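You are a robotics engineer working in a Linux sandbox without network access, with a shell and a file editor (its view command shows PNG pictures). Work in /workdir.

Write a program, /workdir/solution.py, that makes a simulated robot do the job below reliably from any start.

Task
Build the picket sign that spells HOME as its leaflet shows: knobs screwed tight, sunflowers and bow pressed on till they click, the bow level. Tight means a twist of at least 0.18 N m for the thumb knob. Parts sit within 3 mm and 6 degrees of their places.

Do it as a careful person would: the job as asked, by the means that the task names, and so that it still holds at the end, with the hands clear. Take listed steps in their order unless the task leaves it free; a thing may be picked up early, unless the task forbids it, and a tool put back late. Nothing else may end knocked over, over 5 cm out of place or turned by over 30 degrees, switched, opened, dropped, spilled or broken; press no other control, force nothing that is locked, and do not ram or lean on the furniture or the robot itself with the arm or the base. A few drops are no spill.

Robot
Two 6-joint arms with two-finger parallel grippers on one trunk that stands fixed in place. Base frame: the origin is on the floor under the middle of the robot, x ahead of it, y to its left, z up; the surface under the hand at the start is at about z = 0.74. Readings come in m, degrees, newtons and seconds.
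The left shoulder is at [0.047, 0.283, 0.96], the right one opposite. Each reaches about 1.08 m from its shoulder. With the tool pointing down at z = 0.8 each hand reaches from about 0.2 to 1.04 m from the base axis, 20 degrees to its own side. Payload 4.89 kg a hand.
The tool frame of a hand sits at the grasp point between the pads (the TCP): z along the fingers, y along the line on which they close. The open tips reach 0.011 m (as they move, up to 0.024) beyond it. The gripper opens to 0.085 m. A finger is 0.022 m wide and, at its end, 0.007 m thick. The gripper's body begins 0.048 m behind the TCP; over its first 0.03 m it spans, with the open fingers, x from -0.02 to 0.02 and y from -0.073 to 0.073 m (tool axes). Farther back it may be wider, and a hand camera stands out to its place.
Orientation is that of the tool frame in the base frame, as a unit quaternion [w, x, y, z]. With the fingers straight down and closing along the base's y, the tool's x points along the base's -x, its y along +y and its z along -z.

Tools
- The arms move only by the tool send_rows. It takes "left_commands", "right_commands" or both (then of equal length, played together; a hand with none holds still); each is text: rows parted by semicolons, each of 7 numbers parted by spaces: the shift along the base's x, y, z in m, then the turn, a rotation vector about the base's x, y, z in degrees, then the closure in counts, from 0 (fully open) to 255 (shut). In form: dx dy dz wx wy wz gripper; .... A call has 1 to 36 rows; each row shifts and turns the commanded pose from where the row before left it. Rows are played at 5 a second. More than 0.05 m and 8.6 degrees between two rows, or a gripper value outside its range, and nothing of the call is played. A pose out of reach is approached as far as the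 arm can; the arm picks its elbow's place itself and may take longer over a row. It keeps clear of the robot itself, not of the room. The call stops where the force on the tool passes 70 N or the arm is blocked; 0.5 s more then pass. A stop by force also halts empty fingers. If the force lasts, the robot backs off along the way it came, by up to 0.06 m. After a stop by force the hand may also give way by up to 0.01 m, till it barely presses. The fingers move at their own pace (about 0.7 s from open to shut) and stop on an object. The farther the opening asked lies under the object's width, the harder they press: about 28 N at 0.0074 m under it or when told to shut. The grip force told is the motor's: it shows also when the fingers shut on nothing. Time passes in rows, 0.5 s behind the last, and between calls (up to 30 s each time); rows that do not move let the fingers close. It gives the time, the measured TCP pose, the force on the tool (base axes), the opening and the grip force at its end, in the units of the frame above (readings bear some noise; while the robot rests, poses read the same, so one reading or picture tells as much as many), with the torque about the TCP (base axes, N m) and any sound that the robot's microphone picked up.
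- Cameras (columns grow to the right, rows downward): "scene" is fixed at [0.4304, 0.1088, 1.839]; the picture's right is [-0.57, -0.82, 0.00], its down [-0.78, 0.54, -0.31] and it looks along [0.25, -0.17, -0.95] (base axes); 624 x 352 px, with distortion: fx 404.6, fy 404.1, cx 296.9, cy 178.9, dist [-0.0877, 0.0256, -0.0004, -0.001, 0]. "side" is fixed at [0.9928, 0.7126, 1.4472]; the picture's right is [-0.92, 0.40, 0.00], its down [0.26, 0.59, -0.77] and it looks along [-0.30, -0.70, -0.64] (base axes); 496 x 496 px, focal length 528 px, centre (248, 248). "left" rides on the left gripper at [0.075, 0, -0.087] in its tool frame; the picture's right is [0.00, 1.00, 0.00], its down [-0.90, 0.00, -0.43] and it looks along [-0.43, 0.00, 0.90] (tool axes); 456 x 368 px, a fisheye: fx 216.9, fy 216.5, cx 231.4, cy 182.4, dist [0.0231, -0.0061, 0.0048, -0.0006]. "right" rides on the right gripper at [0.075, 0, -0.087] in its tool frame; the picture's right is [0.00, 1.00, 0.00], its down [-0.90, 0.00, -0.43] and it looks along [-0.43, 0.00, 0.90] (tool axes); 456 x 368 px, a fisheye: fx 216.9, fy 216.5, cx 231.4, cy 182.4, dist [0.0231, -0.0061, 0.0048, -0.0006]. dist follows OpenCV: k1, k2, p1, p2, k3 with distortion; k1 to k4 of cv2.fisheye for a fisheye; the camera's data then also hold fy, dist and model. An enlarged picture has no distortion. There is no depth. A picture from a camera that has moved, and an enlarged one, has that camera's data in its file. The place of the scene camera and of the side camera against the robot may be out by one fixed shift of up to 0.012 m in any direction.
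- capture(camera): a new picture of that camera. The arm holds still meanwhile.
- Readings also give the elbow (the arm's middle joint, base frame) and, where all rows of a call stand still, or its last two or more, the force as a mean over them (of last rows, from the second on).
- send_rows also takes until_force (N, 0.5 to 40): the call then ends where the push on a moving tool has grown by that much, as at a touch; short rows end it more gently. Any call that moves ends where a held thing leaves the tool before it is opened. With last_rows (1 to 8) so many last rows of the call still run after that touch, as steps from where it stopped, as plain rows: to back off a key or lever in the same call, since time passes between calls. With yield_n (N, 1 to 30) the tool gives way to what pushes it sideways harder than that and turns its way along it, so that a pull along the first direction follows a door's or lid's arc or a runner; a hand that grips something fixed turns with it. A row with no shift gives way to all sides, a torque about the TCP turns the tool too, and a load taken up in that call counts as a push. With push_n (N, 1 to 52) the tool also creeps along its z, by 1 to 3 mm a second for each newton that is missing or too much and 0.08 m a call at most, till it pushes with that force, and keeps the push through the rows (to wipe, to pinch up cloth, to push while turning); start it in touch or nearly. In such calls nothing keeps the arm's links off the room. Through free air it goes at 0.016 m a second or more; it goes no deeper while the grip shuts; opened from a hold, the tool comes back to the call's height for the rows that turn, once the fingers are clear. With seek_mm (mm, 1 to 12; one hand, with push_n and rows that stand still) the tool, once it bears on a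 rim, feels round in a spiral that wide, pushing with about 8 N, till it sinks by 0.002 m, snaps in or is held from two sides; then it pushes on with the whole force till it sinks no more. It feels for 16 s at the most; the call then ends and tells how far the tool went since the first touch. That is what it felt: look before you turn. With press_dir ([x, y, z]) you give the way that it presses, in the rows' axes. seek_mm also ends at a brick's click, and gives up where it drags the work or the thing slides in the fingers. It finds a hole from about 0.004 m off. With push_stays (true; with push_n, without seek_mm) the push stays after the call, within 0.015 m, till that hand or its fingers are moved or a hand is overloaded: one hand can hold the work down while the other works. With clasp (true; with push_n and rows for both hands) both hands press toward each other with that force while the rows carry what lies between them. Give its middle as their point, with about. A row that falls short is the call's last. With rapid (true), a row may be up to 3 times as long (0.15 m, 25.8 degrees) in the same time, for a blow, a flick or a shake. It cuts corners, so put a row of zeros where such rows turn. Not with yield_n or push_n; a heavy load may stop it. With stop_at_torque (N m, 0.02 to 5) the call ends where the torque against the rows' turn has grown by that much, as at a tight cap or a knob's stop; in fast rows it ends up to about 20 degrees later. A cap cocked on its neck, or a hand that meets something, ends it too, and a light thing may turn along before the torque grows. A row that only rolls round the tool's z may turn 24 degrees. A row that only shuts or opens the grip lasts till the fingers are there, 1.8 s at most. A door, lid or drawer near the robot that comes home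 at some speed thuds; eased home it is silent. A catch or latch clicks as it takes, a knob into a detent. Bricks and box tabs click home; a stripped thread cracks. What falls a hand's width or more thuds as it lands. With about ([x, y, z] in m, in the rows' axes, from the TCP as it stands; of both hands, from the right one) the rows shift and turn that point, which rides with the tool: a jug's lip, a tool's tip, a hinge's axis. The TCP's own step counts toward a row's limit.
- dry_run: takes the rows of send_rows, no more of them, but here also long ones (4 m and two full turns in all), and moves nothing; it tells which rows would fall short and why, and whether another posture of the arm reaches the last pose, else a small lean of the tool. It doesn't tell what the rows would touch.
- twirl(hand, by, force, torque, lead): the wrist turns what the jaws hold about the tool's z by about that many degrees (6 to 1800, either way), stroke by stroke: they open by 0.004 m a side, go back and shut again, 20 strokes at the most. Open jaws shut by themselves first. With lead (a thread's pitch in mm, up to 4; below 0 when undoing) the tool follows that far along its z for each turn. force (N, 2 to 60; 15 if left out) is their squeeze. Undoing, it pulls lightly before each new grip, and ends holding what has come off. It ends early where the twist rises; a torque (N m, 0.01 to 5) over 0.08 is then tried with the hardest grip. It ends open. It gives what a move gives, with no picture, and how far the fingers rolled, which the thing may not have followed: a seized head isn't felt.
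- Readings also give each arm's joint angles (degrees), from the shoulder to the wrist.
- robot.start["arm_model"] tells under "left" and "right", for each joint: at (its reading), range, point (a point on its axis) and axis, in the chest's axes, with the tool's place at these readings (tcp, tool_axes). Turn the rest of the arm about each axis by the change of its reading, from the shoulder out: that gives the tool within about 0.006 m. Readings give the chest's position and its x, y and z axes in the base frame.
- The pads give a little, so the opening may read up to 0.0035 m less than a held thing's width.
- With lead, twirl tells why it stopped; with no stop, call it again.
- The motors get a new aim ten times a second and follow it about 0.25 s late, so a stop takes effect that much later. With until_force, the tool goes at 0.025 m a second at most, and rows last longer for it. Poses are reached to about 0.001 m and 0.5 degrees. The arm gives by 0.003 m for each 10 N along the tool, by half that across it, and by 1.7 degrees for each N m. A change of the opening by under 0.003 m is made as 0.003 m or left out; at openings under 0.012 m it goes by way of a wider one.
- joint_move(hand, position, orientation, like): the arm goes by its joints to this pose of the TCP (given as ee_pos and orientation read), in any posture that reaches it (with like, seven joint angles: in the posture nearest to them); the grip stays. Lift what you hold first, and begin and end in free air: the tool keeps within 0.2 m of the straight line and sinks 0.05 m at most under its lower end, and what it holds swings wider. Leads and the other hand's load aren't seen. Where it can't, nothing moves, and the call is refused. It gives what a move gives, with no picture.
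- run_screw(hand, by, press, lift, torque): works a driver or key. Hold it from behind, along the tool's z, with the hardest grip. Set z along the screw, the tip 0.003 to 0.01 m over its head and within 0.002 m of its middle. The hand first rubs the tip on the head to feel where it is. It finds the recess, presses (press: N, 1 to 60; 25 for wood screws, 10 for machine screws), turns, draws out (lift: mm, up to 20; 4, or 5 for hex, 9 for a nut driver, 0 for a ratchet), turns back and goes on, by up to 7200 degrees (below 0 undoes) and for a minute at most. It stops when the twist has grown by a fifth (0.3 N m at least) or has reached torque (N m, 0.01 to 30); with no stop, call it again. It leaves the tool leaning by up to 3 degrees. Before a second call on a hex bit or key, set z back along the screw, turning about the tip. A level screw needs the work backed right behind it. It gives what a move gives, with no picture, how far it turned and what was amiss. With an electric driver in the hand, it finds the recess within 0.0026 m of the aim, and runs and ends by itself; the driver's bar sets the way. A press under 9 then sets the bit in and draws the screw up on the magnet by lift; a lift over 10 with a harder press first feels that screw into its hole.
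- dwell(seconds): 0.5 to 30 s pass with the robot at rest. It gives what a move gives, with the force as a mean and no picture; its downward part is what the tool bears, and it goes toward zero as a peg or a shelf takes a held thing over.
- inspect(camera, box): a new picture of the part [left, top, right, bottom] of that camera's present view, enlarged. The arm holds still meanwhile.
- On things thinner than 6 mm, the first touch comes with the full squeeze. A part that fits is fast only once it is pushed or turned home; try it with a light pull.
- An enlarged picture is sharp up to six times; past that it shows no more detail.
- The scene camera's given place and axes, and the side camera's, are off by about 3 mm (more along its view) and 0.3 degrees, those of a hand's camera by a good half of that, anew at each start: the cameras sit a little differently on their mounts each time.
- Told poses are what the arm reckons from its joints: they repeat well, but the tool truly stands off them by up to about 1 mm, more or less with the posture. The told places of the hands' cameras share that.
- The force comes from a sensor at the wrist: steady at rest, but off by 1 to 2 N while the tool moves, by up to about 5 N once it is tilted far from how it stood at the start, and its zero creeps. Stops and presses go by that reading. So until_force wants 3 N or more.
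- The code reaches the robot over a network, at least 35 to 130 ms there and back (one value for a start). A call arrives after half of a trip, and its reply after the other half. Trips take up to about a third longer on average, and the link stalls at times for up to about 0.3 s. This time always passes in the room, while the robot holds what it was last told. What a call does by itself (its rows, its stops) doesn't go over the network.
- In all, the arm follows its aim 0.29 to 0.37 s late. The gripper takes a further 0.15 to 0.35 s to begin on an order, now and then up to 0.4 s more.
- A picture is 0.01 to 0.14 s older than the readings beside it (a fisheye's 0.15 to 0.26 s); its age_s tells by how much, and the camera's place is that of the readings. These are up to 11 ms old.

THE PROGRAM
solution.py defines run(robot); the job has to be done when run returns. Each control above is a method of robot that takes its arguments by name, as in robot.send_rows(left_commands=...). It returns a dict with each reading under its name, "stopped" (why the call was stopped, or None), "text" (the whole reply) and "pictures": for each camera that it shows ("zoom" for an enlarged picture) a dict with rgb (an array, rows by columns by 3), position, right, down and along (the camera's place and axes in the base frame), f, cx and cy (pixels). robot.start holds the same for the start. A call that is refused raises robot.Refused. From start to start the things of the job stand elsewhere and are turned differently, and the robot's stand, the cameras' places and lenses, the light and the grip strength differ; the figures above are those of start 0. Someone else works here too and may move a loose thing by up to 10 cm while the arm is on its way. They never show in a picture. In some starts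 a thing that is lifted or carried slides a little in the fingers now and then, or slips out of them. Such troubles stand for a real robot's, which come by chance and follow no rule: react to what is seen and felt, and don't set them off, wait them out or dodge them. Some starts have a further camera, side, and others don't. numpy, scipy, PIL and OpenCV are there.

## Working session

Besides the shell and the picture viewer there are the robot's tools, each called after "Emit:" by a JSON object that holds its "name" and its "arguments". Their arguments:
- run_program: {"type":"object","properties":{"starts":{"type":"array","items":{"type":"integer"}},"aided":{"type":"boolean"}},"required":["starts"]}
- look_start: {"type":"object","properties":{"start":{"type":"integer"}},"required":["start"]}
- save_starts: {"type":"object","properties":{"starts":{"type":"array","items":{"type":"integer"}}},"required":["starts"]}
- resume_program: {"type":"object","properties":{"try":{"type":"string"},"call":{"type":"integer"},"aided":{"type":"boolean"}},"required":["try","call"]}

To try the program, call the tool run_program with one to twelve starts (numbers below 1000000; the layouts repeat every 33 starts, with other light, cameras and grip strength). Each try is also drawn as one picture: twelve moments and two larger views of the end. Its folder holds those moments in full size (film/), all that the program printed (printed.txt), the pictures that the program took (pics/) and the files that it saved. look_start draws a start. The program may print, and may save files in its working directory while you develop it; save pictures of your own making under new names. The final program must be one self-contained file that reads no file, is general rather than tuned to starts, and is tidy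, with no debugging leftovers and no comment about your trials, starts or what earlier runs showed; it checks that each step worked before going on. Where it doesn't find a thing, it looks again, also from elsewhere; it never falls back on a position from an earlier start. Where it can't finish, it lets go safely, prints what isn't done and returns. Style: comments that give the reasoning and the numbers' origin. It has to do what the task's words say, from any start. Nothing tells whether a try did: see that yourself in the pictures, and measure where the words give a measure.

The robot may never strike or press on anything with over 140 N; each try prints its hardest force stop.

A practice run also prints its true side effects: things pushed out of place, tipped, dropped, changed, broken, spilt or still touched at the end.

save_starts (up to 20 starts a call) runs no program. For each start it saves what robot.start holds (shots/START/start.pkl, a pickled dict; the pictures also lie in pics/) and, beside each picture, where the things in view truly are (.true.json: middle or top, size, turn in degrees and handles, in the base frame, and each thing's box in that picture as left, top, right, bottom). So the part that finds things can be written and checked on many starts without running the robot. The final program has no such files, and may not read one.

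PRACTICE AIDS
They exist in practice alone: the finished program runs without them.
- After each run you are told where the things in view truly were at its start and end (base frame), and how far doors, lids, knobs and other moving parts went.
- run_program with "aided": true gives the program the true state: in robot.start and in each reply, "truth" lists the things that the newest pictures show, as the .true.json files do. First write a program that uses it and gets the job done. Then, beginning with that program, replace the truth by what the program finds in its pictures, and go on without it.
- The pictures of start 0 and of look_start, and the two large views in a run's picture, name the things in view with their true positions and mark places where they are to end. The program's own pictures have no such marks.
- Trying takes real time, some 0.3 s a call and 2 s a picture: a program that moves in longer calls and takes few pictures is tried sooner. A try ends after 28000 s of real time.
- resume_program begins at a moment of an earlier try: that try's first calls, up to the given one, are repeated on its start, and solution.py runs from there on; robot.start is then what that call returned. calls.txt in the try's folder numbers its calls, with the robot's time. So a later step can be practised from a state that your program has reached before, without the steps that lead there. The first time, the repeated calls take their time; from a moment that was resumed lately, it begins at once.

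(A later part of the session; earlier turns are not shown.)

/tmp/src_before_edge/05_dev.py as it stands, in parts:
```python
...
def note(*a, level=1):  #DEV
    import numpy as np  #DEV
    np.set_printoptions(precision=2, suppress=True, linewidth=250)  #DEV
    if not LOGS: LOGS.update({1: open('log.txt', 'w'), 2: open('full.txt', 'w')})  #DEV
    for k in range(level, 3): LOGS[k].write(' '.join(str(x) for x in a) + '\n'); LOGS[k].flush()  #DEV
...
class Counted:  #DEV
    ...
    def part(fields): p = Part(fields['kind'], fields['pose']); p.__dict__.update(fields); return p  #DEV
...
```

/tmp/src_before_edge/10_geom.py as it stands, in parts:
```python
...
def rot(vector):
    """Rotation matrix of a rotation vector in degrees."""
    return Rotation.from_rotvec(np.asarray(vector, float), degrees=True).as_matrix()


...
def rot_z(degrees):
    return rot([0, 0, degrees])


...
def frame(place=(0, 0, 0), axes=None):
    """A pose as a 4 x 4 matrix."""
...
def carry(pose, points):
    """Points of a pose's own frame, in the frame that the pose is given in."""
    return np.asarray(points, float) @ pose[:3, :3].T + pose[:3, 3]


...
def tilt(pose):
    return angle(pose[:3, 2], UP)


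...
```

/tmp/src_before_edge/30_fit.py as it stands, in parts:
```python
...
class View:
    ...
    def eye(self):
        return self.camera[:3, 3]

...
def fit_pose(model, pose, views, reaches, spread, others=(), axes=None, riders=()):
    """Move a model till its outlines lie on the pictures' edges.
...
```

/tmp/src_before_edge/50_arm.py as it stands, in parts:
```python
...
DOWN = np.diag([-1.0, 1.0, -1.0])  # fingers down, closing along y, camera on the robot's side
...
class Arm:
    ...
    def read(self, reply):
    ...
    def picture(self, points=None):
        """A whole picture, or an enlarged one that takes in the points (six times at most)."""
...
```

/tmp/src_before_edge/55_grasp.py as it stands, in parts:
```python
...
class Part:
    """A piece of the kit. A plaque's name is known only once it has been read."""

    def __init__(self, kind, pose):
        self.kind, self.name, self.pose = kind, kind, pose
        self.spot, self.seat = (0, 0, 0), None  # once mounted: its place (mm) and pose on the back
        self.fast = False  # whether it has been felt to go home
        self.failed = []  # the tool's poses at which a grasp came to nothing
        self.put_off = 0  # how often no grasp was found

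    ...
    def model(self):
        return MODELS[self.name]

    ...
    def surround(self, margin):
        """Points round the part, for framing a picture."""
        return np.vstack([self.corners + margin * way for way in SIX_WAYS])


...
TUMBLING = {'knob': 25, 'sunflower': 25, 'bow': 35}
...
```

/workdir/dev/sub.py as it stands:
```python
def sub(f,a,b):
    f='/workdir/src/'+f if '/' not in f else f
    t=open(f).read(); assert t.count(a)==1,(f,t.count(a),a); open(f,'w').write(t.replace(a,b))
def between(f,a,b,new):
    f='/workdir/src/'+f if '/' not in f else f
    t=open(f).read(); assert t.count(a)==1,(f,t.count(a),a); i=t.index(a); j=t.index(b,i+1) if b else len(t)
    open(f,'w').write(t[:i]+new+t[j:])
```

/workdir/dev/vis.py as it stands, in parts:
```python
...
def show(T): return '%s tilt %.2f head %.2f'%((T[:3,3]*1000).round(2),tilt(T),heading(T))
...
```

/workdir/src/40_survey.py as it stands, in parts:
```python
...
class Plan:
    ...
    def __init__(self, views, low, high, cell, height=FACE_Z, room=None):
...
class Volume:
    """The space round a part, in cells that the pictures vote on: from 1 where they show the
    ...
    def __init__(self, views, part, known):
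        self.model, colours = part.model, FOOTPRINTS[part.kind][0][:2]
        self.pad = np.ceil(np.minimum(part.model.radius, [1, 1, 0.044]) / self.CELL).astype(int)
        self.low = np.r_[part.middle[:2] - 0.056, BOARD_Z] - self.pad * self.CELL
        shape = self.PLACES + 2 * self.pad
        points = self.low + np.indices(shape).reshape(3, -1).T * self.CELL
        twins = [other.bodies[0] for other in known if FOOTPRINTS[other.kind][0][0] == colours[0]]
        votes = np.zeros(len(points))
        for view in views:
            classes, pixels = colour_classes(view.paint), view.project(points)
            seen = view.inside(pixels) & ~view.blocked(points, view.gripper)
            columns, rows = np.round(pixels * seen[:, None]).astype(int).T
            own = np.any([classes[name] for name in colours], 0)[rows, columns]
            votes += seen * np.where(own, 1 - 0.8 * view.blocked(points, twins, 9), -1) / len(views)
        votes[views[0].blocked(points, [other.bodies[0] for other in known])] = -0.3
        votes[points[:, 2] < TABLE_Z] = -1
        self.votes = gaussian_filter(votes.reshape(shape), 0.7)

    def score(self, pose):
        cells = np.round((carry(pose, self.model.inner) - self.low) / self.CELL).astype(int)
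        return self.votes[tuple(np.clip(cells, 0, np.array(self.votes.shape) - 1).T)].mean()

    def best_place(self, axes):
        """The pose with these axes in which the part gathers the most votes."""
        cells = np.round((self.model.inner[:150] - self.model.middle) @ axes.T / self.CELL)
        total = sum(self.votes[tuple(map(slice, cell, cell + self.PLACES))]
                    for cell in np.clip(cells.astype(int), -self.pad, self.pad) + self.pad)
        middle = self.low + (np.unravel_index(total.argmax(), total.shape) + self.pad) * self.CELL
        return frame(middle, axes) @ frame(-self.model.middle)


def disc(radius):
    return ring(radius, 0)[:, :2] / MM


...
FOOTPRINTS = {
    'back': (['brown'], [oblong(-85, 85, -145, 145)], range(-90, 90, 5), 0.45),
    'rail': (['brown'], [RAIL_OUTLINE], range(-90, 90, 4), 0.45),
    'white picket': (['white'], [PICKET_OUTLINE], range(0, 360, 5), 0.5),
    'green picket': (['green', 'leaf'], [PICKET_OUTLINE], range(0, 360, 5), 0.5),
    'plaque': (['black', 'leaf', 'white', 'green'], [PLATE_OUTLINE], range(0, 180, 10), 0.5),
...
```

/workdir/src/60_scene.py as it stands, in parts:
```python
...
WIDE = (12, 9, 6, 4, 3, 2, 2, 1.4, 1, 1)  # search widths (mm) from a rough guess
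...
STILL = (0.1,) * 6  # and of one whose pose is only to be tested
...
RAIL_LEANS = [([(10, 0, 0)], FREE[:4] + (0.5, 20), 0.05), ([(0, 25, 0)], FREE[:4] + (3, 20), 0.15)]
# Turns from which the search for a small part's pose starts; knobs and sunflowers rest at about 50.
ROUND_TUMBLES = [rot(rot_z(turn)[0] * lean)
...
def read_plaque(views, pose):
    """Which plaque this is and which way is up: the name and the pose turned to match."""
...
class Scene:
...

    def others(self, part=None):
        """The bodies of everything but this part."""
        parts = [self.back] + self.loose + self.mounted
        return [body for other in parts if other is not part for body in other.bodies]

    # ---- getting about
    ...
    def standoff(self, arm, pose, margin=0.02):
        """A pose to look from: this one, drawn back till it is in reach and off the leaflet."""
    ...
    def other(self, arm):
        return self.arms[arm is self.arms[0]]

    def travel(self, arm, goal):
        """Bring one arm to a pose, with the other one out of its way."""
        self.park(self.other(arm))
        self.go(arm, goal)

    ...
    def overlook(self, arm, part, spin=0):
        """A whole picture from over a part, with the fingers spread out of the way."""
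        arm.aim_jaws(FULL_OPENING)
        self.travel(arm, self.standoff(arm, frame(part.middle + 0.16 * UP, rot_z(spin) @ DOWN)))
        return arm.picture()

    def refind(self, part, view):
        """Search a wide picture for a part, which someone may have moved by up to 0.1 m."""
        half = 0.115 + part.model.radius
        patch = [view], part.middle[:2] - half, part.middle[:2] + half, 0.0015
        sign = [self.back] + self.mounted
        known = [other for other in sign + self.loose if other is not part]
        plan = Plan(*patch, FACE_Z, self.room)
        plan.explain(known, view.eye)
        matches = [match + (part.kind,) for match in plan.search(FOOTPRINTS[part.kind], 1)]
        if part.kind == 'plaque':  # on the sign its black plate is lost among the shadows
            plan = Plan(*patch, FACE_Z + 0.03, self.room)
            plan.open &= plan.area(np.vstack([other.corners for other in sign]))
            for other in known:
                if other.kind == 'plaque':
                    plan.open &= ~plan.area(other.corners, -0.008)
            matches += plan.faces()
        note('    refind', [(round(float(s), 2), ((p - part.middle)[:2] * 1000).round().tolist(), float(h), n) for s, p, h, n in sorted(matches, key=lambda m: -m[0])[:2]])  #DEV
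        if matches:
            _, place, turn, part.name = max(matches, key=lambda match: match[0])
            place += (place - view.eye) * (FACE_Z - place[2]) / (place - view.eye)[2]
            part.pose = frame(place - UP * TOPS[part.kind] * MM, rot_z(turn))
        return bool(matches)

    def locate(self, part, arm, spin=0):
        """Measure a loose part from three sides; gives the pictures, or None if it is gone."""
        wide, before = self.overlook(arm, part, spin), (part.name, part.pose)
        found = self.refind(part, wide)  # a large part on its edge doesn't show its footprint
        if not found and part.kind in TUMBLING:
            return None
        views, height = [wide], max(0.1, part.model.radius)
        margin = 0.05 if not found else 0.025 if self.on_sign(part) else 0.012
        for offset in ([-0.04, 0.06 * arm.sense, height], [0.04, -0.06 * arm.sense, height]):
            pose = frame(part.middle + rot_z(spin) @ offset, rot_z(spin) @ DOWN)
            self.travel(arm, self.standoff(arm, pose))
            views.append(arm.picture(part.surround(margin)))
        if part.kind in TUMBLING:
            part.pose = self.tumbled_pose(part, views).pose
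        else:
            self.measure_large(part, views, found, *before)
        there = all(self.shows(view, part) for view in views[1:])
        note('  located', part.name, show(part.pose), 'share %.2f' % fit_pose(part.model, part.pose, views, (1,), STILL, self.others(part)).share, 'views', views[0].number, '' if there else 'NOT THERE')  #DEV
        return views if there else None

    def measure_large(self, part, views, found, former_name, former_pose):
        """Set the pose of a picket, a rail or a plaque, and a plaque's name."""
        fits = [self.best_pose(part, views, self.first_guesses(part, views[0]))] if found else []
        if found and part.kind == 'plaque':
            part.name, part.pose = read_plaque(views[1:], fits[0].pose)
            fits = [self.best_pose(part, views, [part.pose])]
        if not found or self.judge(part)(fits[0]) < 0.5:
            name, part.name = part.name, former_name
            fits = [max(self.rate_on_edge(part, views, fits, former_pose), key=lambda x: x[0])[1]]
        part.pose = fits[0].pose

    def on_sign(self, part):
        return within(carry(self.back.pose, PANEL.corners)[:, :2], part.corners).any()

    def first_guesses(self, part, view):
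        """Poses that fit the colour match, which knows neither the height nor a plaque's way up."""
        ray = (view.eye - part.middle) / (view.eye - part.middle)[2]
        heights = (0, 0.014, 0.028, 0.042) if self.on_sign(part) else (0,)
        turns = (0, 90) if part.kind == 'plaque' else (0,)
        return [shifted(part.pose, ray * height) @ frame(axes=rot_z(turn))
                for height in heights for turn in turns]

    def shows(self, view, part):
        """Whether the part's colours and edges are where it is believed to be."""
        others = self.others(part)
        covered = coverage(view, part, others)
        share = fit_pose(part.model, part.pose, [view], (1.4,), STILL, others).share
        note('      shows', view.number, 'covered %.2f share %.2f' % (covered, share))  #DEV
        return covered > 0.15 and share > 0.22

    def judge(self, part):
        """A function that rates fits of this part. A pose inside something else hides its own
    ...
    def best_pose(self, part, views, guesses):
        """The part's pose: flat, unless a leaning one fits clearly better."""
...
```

```bash
cd /workdir; cat src/10_geom.py; sed -n 1,256p src/30_fit.py; cat dev/off.py dev/sub.py dev/relocate.py
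```

```text
"""Build the HOME picket sign as its leaflet shows, with two arms and their hand cameras.

The hands first photograph the table and find the kit's parts by colour. Each part is then measured
by fitting a model of its outline to close-ups, taken, measured again in the jaws, and lowered onto
its pegs by feel. Knobs are turned till the twist rises; sunflowers and bow are pressed till they
click. A step counts as done only once the part has been seen in its place. A part that has slipped
or been moved is searched for and taken anew, and one that lies awkwardly is first laid down flat.

Poses are 4 x 4 matrices in the base frame. Lengths are in metres and angles in degrees, unless
a comment says millimetres.
"""

import collections
import functools
import itertools

import cv2
import numpy as np
from scipy.ndimage import gaussian_filter
from scipy.spatial import ConvexHull
from scipy.spatial.transform import Rotation

MM = 0.001
UP = np.array([0.0, 0.0, 1.0])
SIX_WAYS = np.vstack([np.eye(3), -np.eye(3)])


# ---------------------------------------------------------------- geometry

def unit(v):
    return np.asarray(v, float) / np.linalg.norm(v)


def rot(vector):
    """Rotation matrix of a rotation vector in degrees."""
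    return Rotation.from_rotvec(np.asarray(vector, float), degrees=True).as_matrix()


def rotvec(matrix):
    return Rotation.from_matrix(matrix).as_rotvec(degrees=True)


def rot_z(degrees):
    return rot([0, 0, degrees])


def swing(a, b):
    """Rotation vector (degrees) of the shortest turn from direction a to direction b."""
    axis = np.cross(a, b)
    sine = np.linalg.norm(axis)
    if sine < 1e-9:
        return np.zeros(3) if np.dot(a, b) > 0 else 180 * unit(np.cross(a, [0.6, 0.8, 0.1]))
    return axis / sine * np.degrees(np.arctan2(sine, np.dot(a, b)))


def angle(a, b):
    return float(np.linalg.norm(swing(a, b)))


def wrap(degrees, period=360):
    return (degrees + period / 2) % period - period / 2


def frame(place=(0, 0, 0), axes=None):
    """A pose as a 4 x 4 matrix."""
    pose = np.eye(4)
    pose[:3, 3] = place
    if axes is not None:
        pose[:3, :3] = axes
    return pose


def inverse(pose):
    return frame(-pose[:3, :3].T @ pose[:3, 3], pose[:3, :3].T)


def carry(pose, points):
    """Points of a pose's own frame, in the frame that the pose is given in."""
    return np.asarray(points, float) @ pose[:3, :3].T + pose[:3, 3]


def grid(xs, ys, z):
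    """A level lattice of points, with x along the rows and y along the columns."""
    return np.stack(np.broadcast_arrays(xs[:, None], ys[None], z), -1)


def shifted(pose, shift):
    return frame(pose[:3, 3] + shift, pose[:3, :3])


def heading(pose):
    return float(np.degrees(np.arctan2(pose[1, 0], pose[0, 0])))


def tilt(pose):
    return angle(pose[:3, 2], UP)


class Solid:
    """A convex body, given by its corners."""

    def __init__(self, corners):
        self.corners = np.asarray(corners, float)
        self.planes = np.unique(ConvexHull(self.corners).equations.round(7), axis=0)
        self.middle = self.corners.mean(0)
        self.radius = np.linalg.norm(self.corners - self.middle, axis=1).max()

    def crossed(self, eye, points, reach, margin):
        """Which sight lines eye + t (point - eye), 0 < t < reach, pass through the grown body."""
        slope = (points - eye) @ self.planes[:, :3].T
        start = self.planes[:, :3] @ eye + self.planes[:, 3] - margin
        cut = -start / np.where(np.abs(slope) < 1e-12, 1e-12, slope)
        enter = np.where(slope <= -1e-12, cut, 0).max(1)
        leave = np.where(slope > -1e-12, cut, reach).min(1)
        return np.maximum(enter, 0) < np.minimum(leave, reach)

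    def gap(self, points):
        """Distance of points from the body (a lower bound near corners; below 0 inside)."""
        return (points @ self.planes[:, :3].T + self.planes[:, 3]).max(1)


def ring(radius, z, x=0.0, y=0.0, count=28):
    """A level circle; like the three helpers below it takes millimetres and gives metres."""
    turn = np.arange(count) * 2 * np.pi / count
    return np.c_[x + radius * np.cos(turn), y + radius * np.sin(turn), np.full(count, z)] * MM


def outline(corners, z):
    return np.c_[np.asarray(corners, float), np.full(len(corners), z)] * MM


def prism(corners, bottom, top):
    return Solid(np.vstack([outline(corners, bottom), outline(corners, top)]))


def turned(profile, x=0.0, y=0.0, count=28):
    """A body of revolution from (radius, z) pairs."""
    return Solid(np.vstack([ring(radius, z, x, y, count) for radius, z in profile]))


def oblong(x0, x1, y0, y1):
    return [(x0, y0), (x1, y0), (x1, y1), (x0, y1)]


# ---------------------------------------------------------------- pictures and pose fitting

def tip_reach(opening):
    """How far the finger tips stand beyond the TCP: they swing on 57 mm links, from 11 mm when
    open to 24 mm when shut."""
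    return 0.0241 - 0.057 + np.sqrt(0.057 ** 2 - (opening / 2 - 0.0062) ** 2)


def gripper_solids(opening):
    """Pads, finger links and body in the tool frame."""
    y, tip = opening / 2 / MM, tip_reach(opening) / MM
    solids = [prism(oblong(-38, 38, -38, 38), -75, -130), prism(oblong(-20, 20, -38, 38), -48, -80)]
    for side in (1, -1):
        solids.append(prism(oblong(-11, 11, side * y, side * (y + 7)), tip - 38, tip))
        links = [(9, y + 7, tip - 5), (9, y + 14, tip - 8), (13, y + 2, tip - 38),
                 (14, y + 22, tip - 36), (14, y / 2 + 54, tip - 50), (20, y + 2, tip - 46),
                 (20, 8, -60), (20, 70, -65)]
        solids.append(Solid([np.array([s * a, side * b, c]) * MM
                             for a, b, c in links for s in (1, -1)]))
    return solids


class View:
    """A hand camera's picture with the camera's pose (x right, y down, z along).

    That pose is reckoned from the tool's, so that what is seen and where the hand goes agree.
    """

    def __init__(self, picture, tool, mount, opening):
        self.tool, self.camera = tool, tool @ mount
        self.focal = np.array([picture['f'], picture.get('fy', picture['f'])], float)
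        self.centre = np.array([picture['cx'], picture['cy']], float) - 0.5  # told from the corner
        self.fisheye = picture['dist'] if picture.get('model') == 'fisheye' else None
        self.rgb = np.asarray(picture['rgb'], np.float32)
        self.gripper = [(solid, self.tool) for solid in gripper_solids(opening)]
        self.blurred = {}

    @property
    def eye(self):
        return self.camera[:3, 3]

    def local(self, points):
        return (np.asarray(points, float) - self.eye) @ self.camera[:3, :3]

    def project(self, points):
        local = self.local(points)
        if self.fisheye is None:
            return self.centre + self.focal * local[..., :2] / np.maximum(local[..., 2:], 1e-3)
        off = np.linalg.norm(local[..., :2], axis=-1, keepdims=True) + 1e-12
        theta = np.arctan2(off, local[..., 2:])
        bent = theta * (1 + sum(k * theta ** (2 * i + 2) for i, k in enumerate(self.fisheye)))
        return self.centre + self.focal * local[..., :2] * bent / off

    def inside(self, pixels, border=2):
        size = np.array(self.rgb.shape[1::-1])
        return np.all((pixels > border) & (pixels < size - 1 - border), axis=-1)

    def colours(self, pixels, blur=0.7):
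        """Colours at a 2-D array of pixel positions."""
        blur = max(0.7, round(blur * 2) / 2)
        if blur not in self.blurred:
            self.blurred[blur] = cv2.GaussianBlur(self.rgb, (0, 0), blur)
        return cv2.remap(self.blurred[blur], pixels.astype(np.float32), None, cv2.INTER_LINEAR,
                         borderMode=cv2.BORDER_REPLICATE)

    def blocked(self, points, bodies, reach=0.995, margin=MM):
        """Which sight lines to the points meet one of the (solid, pose) bodies."""
        hit = np.zeros(len(points), bool)
        rays = points - self.eye
        rays /= np.linalg.norm(rays, axis=1, keepdims=True)
        for solid, pose in bodies:
            near = np.linalg.norm(np.cross(rays, carry(pose, solid.middle) - self.eye), axis=1)
            test = (near < solid.radius + 2 * abs(margin)) & ~hit
            if test.any():
                back = inverse(pose)
                hit[test] = solid.crossed(carry(back, self.eye), carry(back, points[test]),
                                          reach, margin)
        return hit


def along_loop(view, world, spacing):
    """Evenly spread points on a closed loop, with the loop's outward normals in the picture."""
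    pixels = view.project(world)
    sides = np.roll(pixels, -1, 0) - pixels
    lengths = np.linalg.norm(sides, axis=1) + 1e-9
    ends = np.cumsum(lengths)
    count = int(np.clip(ends[-1] / spacing, 12, 160))
    at = (np.arange(count) + 0.5) * ends[-1] / count
    side = np.searchsorted(ends, at)
    share = (1 - (ends[side] - at) / lengths[side])[:, None]
    points = world[side] * (1 - share) + np.roll(world, -1, 0)[side] * share
    sense = np.sign(np.sum(pixels[:, 0] * sides[:, 1] - pixels[:, 1] * sides[:, 0]))
    return points, sense * sides[side][:, ::-1] * [1, -1] / lengths[side, None]


def contour(view, layer, pose, others):
    """Visible points of a layer's outline, with their normals."""
    points, normals = [], []
    for shape in layer.shapes:
        if isinstance(shape, Solid):
            world = carry(pose, shape.corners)
            hull = cv2.convexHull(view.project(world).astype(np.float32), returnPoints=False)
            on, normal = along_loop(view, world[hull[:, 0]], 4)
            siblings = [(other, pose) for other in layer.shapes if other is not shape]
            free = ~view.blocked(on, siblings, 9, 0.2 * MM)
        else:
            on, normal = along_loop(view, carry(pose, shape), 4)
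            free = np.full(len(on), (view.eye - on[0]) @ pose[:3, 2] > 0)
        points.append(on[free])
        normals.append(normal[free])
    points, normals = np.vstack(points), np.vstack(normals)
    seen = view.inside(view.project(points), 4) & (view.local(points)[:, 2] > 0.02)
    seen &= ~view.blocked(points, view.gripper, 9 if layer.shade is None else 0.995)
    seen &= ~view.blocked(points, others)
    seen &= ~view.blocked(points, [(solid, pose) for solid in layer.hidden_by], 0.995, 0)
    return points[seen], normals[seen]


def belonging(colours, inner, outer):
    """For each colour, the chance that it is the part's and not the surroundings', judged by
    histograms of the colours just inside and just outside the present outline."""
    cells = np.minimum(np.sqrt(np.maximum(colours, 0)) * 1.5, 23).astype(int) @ [576, 24, 1]
    counts = []
    for chosen in (cells[:, inner], cells[:, outer]):
        count = np.bincount(chosen.ravel(), minlength=24 ** 3).reshape(24, 24, 24) / chosen.size
        counts.append(gaussian_filter(count, 0.6).ravel()[cells] + 1e-6)
    return counts[0] / (counts[0] + counts[1])


def find_edges(view, layer, points, normals, reach):
    """Search along each normal, up to reach metres, for the layer's edge.

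    Returns the edges' offsets in metres and a weight that is 0 where there is no edge.
    """
    scale = view.focal[0] / view.local(points)[:, 2]
    step = max(1.0, float(np.median(scale)) * reach / 10)
    span = int(np.ceil(max(2.0, np.median(scale) * reach / step)))
    offsets = np.arange(-span - 5, span + 6)
    pixels = view.project(points)[:, None] + normals[:, None] * (offsets * step)[:, None]
    colours = view.colours(pixels, 0.6 * step)
    change = (colours[:, 2:] - colours[:, :-2]) / 2
    floor = 25 + (colours[:, 2:] + colours[:, :-2]).mean(2) / 2
    if layer.shade is None:
        strength = np.linalg.norm(change, axis=2) / np.sqrt(floor * 150)
        own = belonging(colours, offsets < -0.3 * span - 1, offsets > 0.3 * span + 1)
        sums = np.cumsum(own, 1) / 4
        drop = 2 * sums[:, 4:-5] - sums[:, :-9] - sums[:, 9:] - own[:, 5:-4] / 4 + own[:, 9:] / 4
        fitting = np.clip(drop[:, :2 * span + 1], 0.03, 1)
    else:
        strength = np.maximum(0, -change @ layer.shade) / np.sqrt(floor * 150)
        fitting = 1.0
    before, here, after = (strength[:, 3 + i:4 + i + 2 * span] for i in range(3))
    nearness = np.exp(-0.5 * (offsets[5:-5] / span) ** 2)
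    merit = np.sqrt(np.minimum(here, 0.25)) * fitting * nearness
    merit *= (here >= before) & (here > after) & (here > 0.012)
    rows, best = np.arange(len(points)), merit.argmax(1)
    low, top, high = before[rows, best], here[rows, best], after[rows, best]
    between = 0.5 * (high - low) / np.maximum(2 * top - low - high, 1e-6)
    found = (best - span + np.clip(between, -0.5, 0.5)) * step / scale
    return found, np.minimum(merit[rows, best] / nearness[best] / 0.2, 1) * (merit[rows, best] > 0)


def edge_equations(view, model, pose, reach, others):
    """Per outline point: its place, the direction in which a shift of it is seen, the shift
    that would bring it on the edge, and that edge's weight."""
    found = [(np.zeros((0, 3)), np.zeros((0, 3)), np.zeros(0), np.zeros(0))]
    for layer in model.layers:
        if not layer.reach[0] <= reach <= layer.reach[1]:
            continue
        points, normals = contour(view, layer, pose, others)
        if len(points) < 4:
            continue
        offsets, weights = find_edges(view, layer, points, normals, reach)
        local = view.local(points)
        slant = -(normals * local[:, :2]).sum(1) / local[:, 2]
        directions = np.c_[normals, slant] @ view.camera[:3, :3].T
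        found.append((points, directions, offsets, weights * layer.weight))
    return [np.concatenate(column) for column in zip(*found)]


def robust(offsets, weights, reach):
    """Cauchy weights over the variance of one edge point (0.4 mm, as neighbours err alike)."""
    return weights / (1 + (offsets / (0.25 * reach)) ** 2) / max(0.4 * MM, 0.25 * reach) ** 2


class Fit:
    """A fitted pose; share is the part of the visible outline that lies on an edge."""

    def __init__(self, pose, share, count):
        self.pose, self.share, self.count = pose, share, count


def fit_pose(model, pose, views, reaches, spread, others=(), axes=None, riders=()):
    """Move a model till its outlines lie on the pictures' edges.

    reaches are the search widths of the rounds, in mm. spread says how far the pose may be
    expected to lie from this first guess: mm along, then degrees about, the given axes (the
    guess's own by default). others are bodies that may hide it; riders are further (model, pose,
    others) that move along with it.
    """
    anchor, members = pose, [(model, pose, others), *riders]
    axes = np.kron(np.eye(2), anchor[:3, :3] if axes is None else axes)
    sigma = np.r_[np.array(spread[:3]) * MM, np.radians(spread[3:])]
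    prior = axes @ np.diag(sigma ** -2) @ axes.T
    for reach in np.array(reaches) * MM:
        motion = pose @ inverse(anchor)
        parts = [edge_equations(view, shape, motion @ start, reach, hiding)
                 for view in views for shape, start, hiding in members]
        points, directions, offsets, weights = (np.concatenate(c) for c in zip(*parts))
        if len(points) < 8:  # a close-up may show only the details of a later round
            fit = Fit(pose, 0.0, 0)
            continue
        rows = np.c_[directions, np.cross(points - pose[:3, 3], directions)]
        away = np.r_[pose[:3, 3] - anchor[:3, 3],
                     np.radians(rotvec(pose[:3, :3] @ anchor[:3, :3].T))]
        step = np.zeros(6)
        for width in (2, 1, 1, 1):
            weighted = rows.T * robust(offsets - rows @ step, weights, reach * width)
            step = np.linalg.solve(weighted @ rows + prior, weighted @ offsets - prior @ away)
        pose = frame(pose[:3, 3] + step[:3], rot(np.degrees(step[3:])) @ pose[:3, :3])
        close = np.exp(-0.5 * ((offsets - rows @ step) / (0.45 * reach)) ** 2)
        fit = Fit(pose, float(np.mean(close * np.minimum(2 * weights, 1))), len(points))
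    return fit


def fit_mount(model, pose, views, height):
    """How the camera truly sits in the tool frame, from views of one thing with the hand turned.

    The told place errs by up to 3 mm and 0.3 degrees. That error turns with the hand while the
    thing stays, so both can be solved for together. Only its upright part hardly shows that way;
    the thing's known height settles it. Returns the mount and the thing's pose.
    """
    told, error = inverse(views[0].tool) @ views[0].camera, np.zeros(6)
    prior = np.diag(np.r_[1, 1, 0.1 * MM, 1, 1, 1, [3 * MM] * 3, [0.004] * 3] ** -2)
    for reach in np.array([6, 5, 4, 3, 2, 2, 1.5, 1, 1, 1]) * MM:
        parts = []
        for view in views:
            points, directions, offsets, weights = edge_equations(view, model, pose, reach, ())
            seen = directions @ view.camera[:3, :3]
            rows = np.c_[directions, np.cross(points - pose[:3, 3], directions),
                         -seen, -np.cross(view.local(points), seen)]
            parts.append((rows, offsets, weights))
        rows, offsets, weights = (np.concatenate(c) for c in zip(*parts))
        step = np.zeros(12)
        for width in (2, 1, 1, 1):
            weighted = rows.T * robust(offsets - rows @ step, weights, reach * width) / 10
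            away = np.r_[0, 0, pose[2, 3] - height, 0, 0, 0, error]
            step = np.linalg.solve(weighted @ rows + prior, weighted @ offsets - prior @ away)
        pose = frame(pose[:3, 3] + step[:3], rot(np.degrees(step[3:6])) @ pose[:3, :3])
        error += step[6:]
        mount = told @ frame(error[:3], rot(np.degrees(error[3:])))
        for view in views:
            view.camera = view.tool @ mount
    return mount, pose
# offline: whole program + helpers; job(run,'09') rebuilds the Job of a checkpoint without a robot
import glob,json,sys,time,pickle,base64
exec(''.join(open(f).read() for f in sorted(glob.glob('/workdir/src/*.py'))))
_t=open('/workdir/dev/vis.py').read().split('\n'); exec('\n'.join(_t[2:]))
def note(*a,level=1):
    if level==1 and VERB: print(*a)
VERB=True
class _R:
    n=0; Refused=KeyError
    def dry_run(s,**k): return {'text':''}
    def __init__(s): s.start=pickle.load(open('/workdir/shots/0/start.pkl','rb'))
def job(run,name):
    v=VERB; j=restore(_R(),base64.b64encode(open('/workdir/runs/%s/state_%s.pkl'%(run,name),'rb').read()),Job); return j
_lv=lv
def lv(run,n):
    v=_lv(run,n); v.load=[]; return v
def sub(f,a,b):
    f='/workdir/src/'+f if '/' not in f else f
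    t=open(f).read(); assert t.count(a)==1,(f,t.count(a),a); open(f,'w').write(t.replace(a,b))
def between(f,a,b,new):
    f='/workdir/src/'+f if '/' not in f else f
    t=open(f).read(); assert t.count(a)==1,(f,t.count(a),a); i=t.index(a); j=t.index(b,i+1) if b else len(t)
    open(f,'w').write(t[:i]+new+t[j:])
# rerun the first locate of each step and compare with what was logged
exec(open('/workdir/dev/off.py').read())
import re,os
VERB=len(sys.argv)>3
runs=sorted(sum((glob.glob('/workdir/runs/%s*'%r) for r in sys.argv[1].split(',')),[]))
steps=eval(sys.argv[2])
for r in runs:
    run=os.path.basename(r); line=[]
    for k,c in zip(*[iter(re.split(r'^STEP (\d+) ',open(r+'/log.txt').read(),flags=re.M)[1:])]*2):
        k=int(k); m=re.search(r'located (.*?) \[(.*?)\] tilt (\S+) head (\S+) share (\S+) views (\d+)',c)
        if k not in steps or not m or 'MISS' in c[:m.start()]: continue
        j=job(run,'%02d'%k); name,spot=leaflet_steps()[k]; part=j.next_part(name,j.place_of(spot)); n=int(m.group(6))
        vs=[lv(run,n+i) for i in range(3)]
        arm=j.arm_for(part); j.overlook=lambda *a: vs[0]; j.travel=lambda *a: 0; it=iter(vs[1:]); arm.picture=lambda *a: next(it)
        ok=j.locate(part,arm)
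        d=np.linalg.norm(part.pose[:3,3]*1000-np.array(m.group(2).split(),float)); t=tilt(part.pose)-float(m.group(3))
        line.append('%s:%.1f/%.0f%s'%(part.name[:4],d,t,'' if ok and part.name==m.group(1) and d<1.2 and abs(t)<2.5 else ' **%d**'%k))
    print(run,' '.join(line),flush=True)
```

```bash
cd /workdir; cat > /tmp/e1.py <<'EOF'
exec(open('/workdir/dev/sub.py').read())
between('60_scene.py','    def locate(self, part, arm, spin=0):','    def on_sign(self, part):','''    def locate(self, part, arm, spin=0):
        """Measure a loose part from three sides; gives the pictures, or None if it is gone."""
        wide, before = self.overlook(arm, part, spin), Part(part.kind, part.pose, part.name)
        found = self.refind(part, wide)
        if not found and part.kind in TUMBLING:  # a large part may yet be there, on its edge
            return None
        views, height = [wide], max(0.1, part.model.radius)
        margin = 0.05 if not found else 0.025 if self.on_sign(part) else 0.012
        for offset in ([-0.04, 0.06 * arm.sense, height], [0.04, -0.06 * arm.sense, height]):
            pose = frame(part.middle + rot_z(spin) @ offset, rot_z(spin) @ DOWN)
            self.travel(arm, self.standoff(arm, pose))
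            views.append(arm.picture(part.surround(margin)))
        fit = None
        if found:
            fit = (self.tumbled_pose if part.kind in TUMBLING else self.lying_pose)(part, views)
            part.pose = fit.pose
        if part.kind not in TUMBLING and (not found or self.judge(part)(fit) < 0.5):
            found = self.try_edges(part, views, fit, before) or found
        there = found and all(self.shows(view, part) for view in views[1:])
        note('  located', part.name, show(part.pose), 'share %.2f' % fit_pose(part.model, part.pose, views, (1,), STILL, self.others(part)).share, 'views', views[0].number, '' if there else 'NOT THERE')  #DEV
        return views if there else None

    def lying_pose(self, part, views):
        """The pose of a picket, a rail or a plaque, which is read on the way."""
        fit = self.best_pose(part, views, self.first_guesses(part, views[0]))
        if part.kind == 'plaque':
            part.name, part.pose = read_plaque(views[1:], fit.pose)
            fit = self.best_pose(part, views, [part.pose])
        return fit

    def try_edges(self, part, views, lying, before):
        """Stand a large part on its edge if that suits the pictures better than its lying fit.

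        A plaque can't be read then, so it keeps the name that it had before. If it was put down on
        its edge, that pose is favoured, since its two faces are hard to tell apart from above.
        """
        volume, others = Volume(views, part, self.parts_but(part)), self.others(part)

        def rating(fit):
            return self.judge(part)(fit) + 0.6 * volume.score(fit.pose)

        name, bar = part.name, max(0.3, rating(lying) + 0.1 if lying else 0)
        part.name = before.name
        turns = [rot_z(spin) @ rot(roll * axis) for axis in np.eye(3)[LONG_AXES[part.kind]]
                 for spin in range(0, 360, 10 if part.kind == 'plaque' else 3)
                 for roll in (-90, -65, 65, 90)]
        starts = sorted((volume.best_place(part.model, turn) for turn in turns), key=volume.score)
        fits = [fit_pose(part.model, pose, views, WIDE[1:], (8, 8, 8, 12, 12, 12), others)
                for pose in starts[-24:] + [before.pose]]
        best = max((fit for fit in fits if tilt(fit.pose) > 35),
                   key=lambda fit: rating(fit) + 0.1 * (fit is fits[-1]))
        note('    EDGE? bar %.2f best %.2f merit %.2f' % (bar, rating(best), self.judge(part)(best)), show(best.pose), 'former' * (best is fits[-1]))  #DEV
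        part.name, part.pose = (part.name, best.pose) if rating(best) > bar else (name, part.pose)
        return rating(best) > bar

''')
sub('60_scene.py','''    def others(self, part=None):
        """The bodies of everything but this part."""
        parts = [self.back] + self.loose + self.mounted
        return [body for other in parts if other is not part for body in other.bodies]
''','''    def parts_but(self, part):
        """All the other parts, those of the sign first."""
        return [other for other in [self.back] + self.mounted + self.loose if other is not part]

    def others(self, part):
        """The bodies of everything but this part."""
        return [body for other in self.parts_but(part) for body in other.bodies]
''')
sub('60_scene.py','''        sign = [self.back] + self.mounted
        known = [other for other in sign + self.loose if other is not part]
''','''        sign, known = [self.back] + self.mounted, self.parts_but(part)
''')
sub('60_scene.py','''# Turns from which the search for a small part's pose starts;''','''LONG_AXES = {'white picket': [0], 'green picket': [0], 'rail': [1], 'plaque': [0, 1]}  # to roll on
# Turns from which the search for a small part's pose starts;''')
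sub('55_grasp.py','''    def __init__(self, kind, pose):
        self.kind, self.name, self.pose = kind, kind, pose''','''    def __init__(self, kind, pose, name=None):
        self.kind, self.name, self.pose = kind, name or kind, pose''')
sub('40_survey.py','''        self.model, colours = part.model, FOOTPRINTS[part.kind][0][:2]
''','''        self.inner, colours = part.model.inner, FOOTPRINTS[part.kind][0][:2]
''')
sub('40_survey.py','carry(pose, self.model.inner) - self.low','carry(pose, self.inner) - self.low')
between('40_survey.py','    def best_place(self, axes):','def disc(radius):','''    def best_place(self, model, axes):
        """The pose with these axes in which the part gathers the most votes."""
        cells = np.round((self.inner[:150] - model.middle) @ axes.T / self.CELL)
        total = sum(self.votes[tuple(map(slice, cell, cell + self.PLACES))]
                    for cell in np.clip(cells.astype(int), -self.pad, self.pad) + self.pad)
        middle = self.low + (np.unravel_index(total.argmax(), total.shape) + self.pad) * self.CELL
        return frame(middle, axes) @ frame(-model.middle)


''')
EOF
python3 /tmp/e1.py; grep -n "others()" src/*.py dev/*.py | head; cat dev/vis.py | head -60; for r in 034_start115 034_start116 034_start117 034_start118 032_start99 033_start109; do echo == $r; grep -n "DROPPED\|located\|MISS\|refind" runs/$r/log.txt | tail -22 | cut -c1-170 | head -14; done
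```

```text
import glob,json,sys,time
exec(''.join(open(f).read() for f in sorted(glob.glob('/workdir/src/[1-4]*.py'))))
np.set_printoptions(precision=3,suppress=True,linewidth=200)
sys.path.insert(0,'/workdir/dev'); sys.path.insert(0,'/workdir')
from util import load
from mont import mont
import pickle
def mount_of(start,side):
    c=start['pictures'][side]; m=start['arm_model'][side]
    T=frame(start[side+'_ee_pos'],Rotation.from_matrix(np.array(m['tool_axes']).T).as_matrix())
    A=Rotation.from_matrix(np.array([c['right'],c['down'],c['along']]).T).as_matrix()
    return inverse(T)@frame(c['position'],A)
def draw(view,model,pose,others=(),s=2,reach=1.0,grip=False):
    im=cv2.resize(view.rgb.astype(np.uint8)[:,:,::-1],None,fx=s,fy=s,interpolation=cv2.INTER_CUBIC).copy()
    for L in model.layers:
        p,n=contour(view,L,pose,others)
        if len(p)<4: continue
        o,w=find_edges(view,L,p,n,reach*MM)
        for u,oo,ww in zip(view.project(p),o,w):
            cv2.circle(im,tuple(np.round(((u+.5)*s-.5)*16).astype(int).tolist()),12,(0,255,0) if ww>.3 and abs(oo)<.4*MM*reach else (0,0,255),-1,cv2.LINE_AA,4)
    if grip:
        for so,T in view.gripper:
            w=carry(T,so.corners)
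            if (view.local(w)[:,2]>0.005).all(): cv2.polylines(im,[cv2.convexHull(((view.project(w)+.5)*s).astype(np.int32))],True,(255,255,0),1)
    return im
def rect(view,pose,z,hx,hy,res=0.1,grid=5):
    xs=np.arange(hx,-hx,-res); ys=np.arange(hy,-hy,-res)
    P=np.stack(np.broadcast_arrays(xs[:,None],ys[None,:],z),-1)*MM
    im=view.colours(view.project(carry(pose,P))).astype(np.uint8)[:,:,::-1].copy()
    if grid:
        for x in range(-200,201,grid):
            for y in range(-200,201,grid):
                cv2.circle(im,(int(round((hy-y)/res)),int(round((hx-x)/res))),2 if x==0 or y==0 else 1,(255,0,255),-1)
    return im
def show(T): return '%s tilt %.2f head %.2f'%((T[:3,3]*1000).round(2),tilt(T),heading(T))
def lv(run,n):
    d=pickle.load(open(glob.glob('/workdir/runs/%s/v%03d.pkl'%(run,n))[0],'rb'))
    d['shot']['rgb']=cv2.imdecode(np.frombuffer(d['jpg'],np.uint8),1)
    v=View(d['shot'],d['tool'],d['mount'],d['opening']); v.side=d['side']; v.number=n; v.time=d['time']
    dim=0
    if v.fisheye is None:
        for m in range(n-1,-1,-1):
            if (run,m) not in _WH:
                e=pickle.load(open('/workdir/runs/%s/v%03d.pkl'%(run,m),'rb')); _WH[run,m]=(e['side'],_lv0(run,m).level if e['shot'].get('model')=='fisheye' or e['shot'].get('dist') is not None and len(e['shot']['dist'])==4 else None)
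            if _WH[run,m][0]==v.side and _WH[run,m][1]: dim=0.75*_WH[run,m][1]; break
    if d['tint'] is not None: v.paint,v.level=paint(v,d['tint'],dim)
    return v
_WH={}; _lv0=lv
def truth(start):
    for cam in ('scene','side'):
        f='/workdir/shots/%d/pics/000_%s.true.json'%(start%33,cam)
        try: yield from json.load(open(f))['things']; return
        except FileNotFoundError: pass
COL={'table':(200,130,60),'board':(110,170,210),'white':(255,255,255),'green':(120,220,120),'leaf':(0,120,0),'brown':(30,50,110),'black':(30,30,30),'yellow':(0,220,255),'red':(0,0,255)}
def planpic(plan):
    im=np.full(plan.seen.shape+(3,),(128,0,128),np.uint8); im[plan.seen]=(128,128,128)
    for k,c in COL.items(): im[plan.masks[k]]=c
    return im
== 034_start115
271:  located rail [799.3  35.8 765.6] tilt 0.1 head 0.46 share 0.25 views 168 NOT THERE
272:  MISS 3
273:    refind [(0.49, [6.0, -0.0], -2.0, 'rail')]
278:  located rail [799.6  30.1 764.9] tilt 0.2 head 0.24 share 0.32 views 171 
282:    refind [(0.47, [4.0, 6.0], 2.0, 'rail')]
287:  located rail [798.2  37.4 770.8] tilt 0.1 head 0.68 share 0.24 views 175 
291:    refind [(0.45, [6.0, -3.0], -2.0, 'rail')]
296:  located rail [799.   30.7 767.4] tilt 0.1 head 0.35 share 0.28 views 179 
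300:    refind [(0.53, [7.0, 6.0], 2.0, 'rail')]
305:  located rail [799.4  33.4 765.5] tilt 1.6 head 1.12 share 0.33 views 183 
320:    refind [(0.48, [9.0, 6.0], -2.0, 'rail')]
325:  located rail [798.1  37.9 769.7] tilt 0.2 head 0.64 share 0.29 views 188 
331:    refind [(0.45, [6.0, -3.0], -2.0, 'rail')]
336:  located rail [798.7  31.2 768.4] tilt 0.1 head 0.45 share 0.27 views 193 
== 034_start116
215:    refind [(0.58, [-8.0, 1.0], -2.0, 'rail')]
220:  located rail [578.3 -11.8 764.5] tilt 0.1 head 0.18 share 0.22 views 120 
225:    refind [(0.49, [-8.0, -5.0], -2.0, 'rail')]
230:  located rail [577.  -12.2 769.2] tilt 27.4 head 0.74 share 0.42 views 124 NOT THERE
231:  MISS 1
232:    refind [(0.49, [-9.0, 1.0], -2.0, 'rail')]
237:  located rail [578.6 -12.1 764.3] tilt 0.1 head 0.29 share 0.29 views 127 
245:    refind [(0.59, [-8.0, -2.0], 2.0, 'rail')]
249:  located rail [581.8 -14.5 765.2] tilt 0.1 head -0.32 share 0.18 views 132 NOT THERE
250:  MISS 2
259:    refind [(0.52, [-0.0, 3.0], -2.0, 'rail')]
264:  located rail [582.1 -16.1 763.2] tilt 0.1 head -0.84 share 0.23 views 141 
268:    refind [(0.57, [-12.0, 1.0], 2.0, 'rail')]
273:  located rail [581.  -13.5 765.4] tilt 0.2 head -0.61 share 0.18 views 145 
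== 034_start117
127:  MISS 4
152:    refind [(0.65, [-34.0, -196.0], 355.0, 'white picket')]
153:    refind []
154:  MISS 5
155:    refind []
156:  MISS 6
181:    refind [(0.64, [-34.0, -196.0], 355.0, 'white picket')]
182:    refind []
183:  MISS 7
184:    refind []
185:  MISS 8
210:    refind [(0.63, [-34.0, -198.0], 355.0, 'white picket')]
211:    refind []
212:  MISS 9
== 034_start118
453:    DROPPED at [683.1 -29.4 798. ] tilt 0.2 head -0.60 1838.4
454:    refind [(0.83, [-3.0, -1.0], 0.0, 'wreath'), (0.81, [-3.0, -1.0], 350.0, 'wreath')]
460:  located wreath [682.8 -29.9 777.6] tilt 11.0 head -0.89 share 0.65 views 247 
468:    DROPPED at [724.7 -30.6 823.8] tilt 0.3 head -0.60 1875.7
469:    refind []
470:  MISS 1
471:    refind []
472:  MISS 2
497:    refind []
498:    refind []
499:    refind [(0.88, [0.0, 0.0], 150.0, 'plaque')]
505:  located E [ 828.2 -284.9  749.5] tilt 0.4 head 154.40 share 0.86 views 275 
506:    refind [(0.86, [3.0, 0.0], 70.0, 'plaque')]
512:  located M [ 842.1 -416.8  749.4] tilt 0.2 head 69.94 share 0.89 views 278 
== 032_start99
3:    refind [(0.87, [3.0, -3.0], 120.0, 'plaque')]
9:  located H [876.5 279.2 748.9] tilt 14.2 head -58.48 share 0.88 views 0 
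18:    DROPPED at [725.3 125.4 827. ] tilt 0.2 head -0.60 1855.5
19:    refind [(0.96, [6.0, 54.0], 0.0, 'plaque')]
24:  located plaque [731.6 180.  765.4] tilt 179.9 head -5.77 share 0.87 views 6 
33:    refind [(0.51, [8.0, -1.0], 120.0, 'plaque')]
37:  located plaque [617.8 198.4 774.5] tilt 89.6 head -31.47 share 0.92 views 13 
46:    refind [(0.94, [-6.0, -7.0], 150.0, 'plaque')]
52:  located H [675.1 193.  749.6] tilt 0.2 head -30.63 share 0.87 views 20 
== 033_start109
3:    refind [(0.87, [-3.0, -0.0], 0.0, 'plaque')]
9:  located E [ 849.4 -284.3  749.2] tilt 0.2 head 179.34 share 0.85 views 0 
18:    DROPPED at [ 729.2 -159.2  828.9] tilt 0.1 head -0.64 2077.9
19:    refind [(0.98, [7.0, -57.0], 10.0, 'plaque')]
24:  located plaque [ 736.6 -216.   765.4] tilt 179.9 head 6.45 share 0.85 views 6 
33:    refind []
37:  located plaque [ 847.3 -287.5  773.9] tilt 89.6 head -0.10 share 0.89 views 13 
47:    refind [(0.87, [-3.0, 6.0], 0.0, 'plaque')]
53:  located E [ 847.6 -283.   749.2] tilt 0.1 head -0.49 share 0.86 views 20 
69:    refind [(0.62, [4.0, 1.0], 40.0, 'bow')]
73:  located bow [919.7 311.9 739.6] tilt 0.0 head 31.61 share 0.86 views 32 
```

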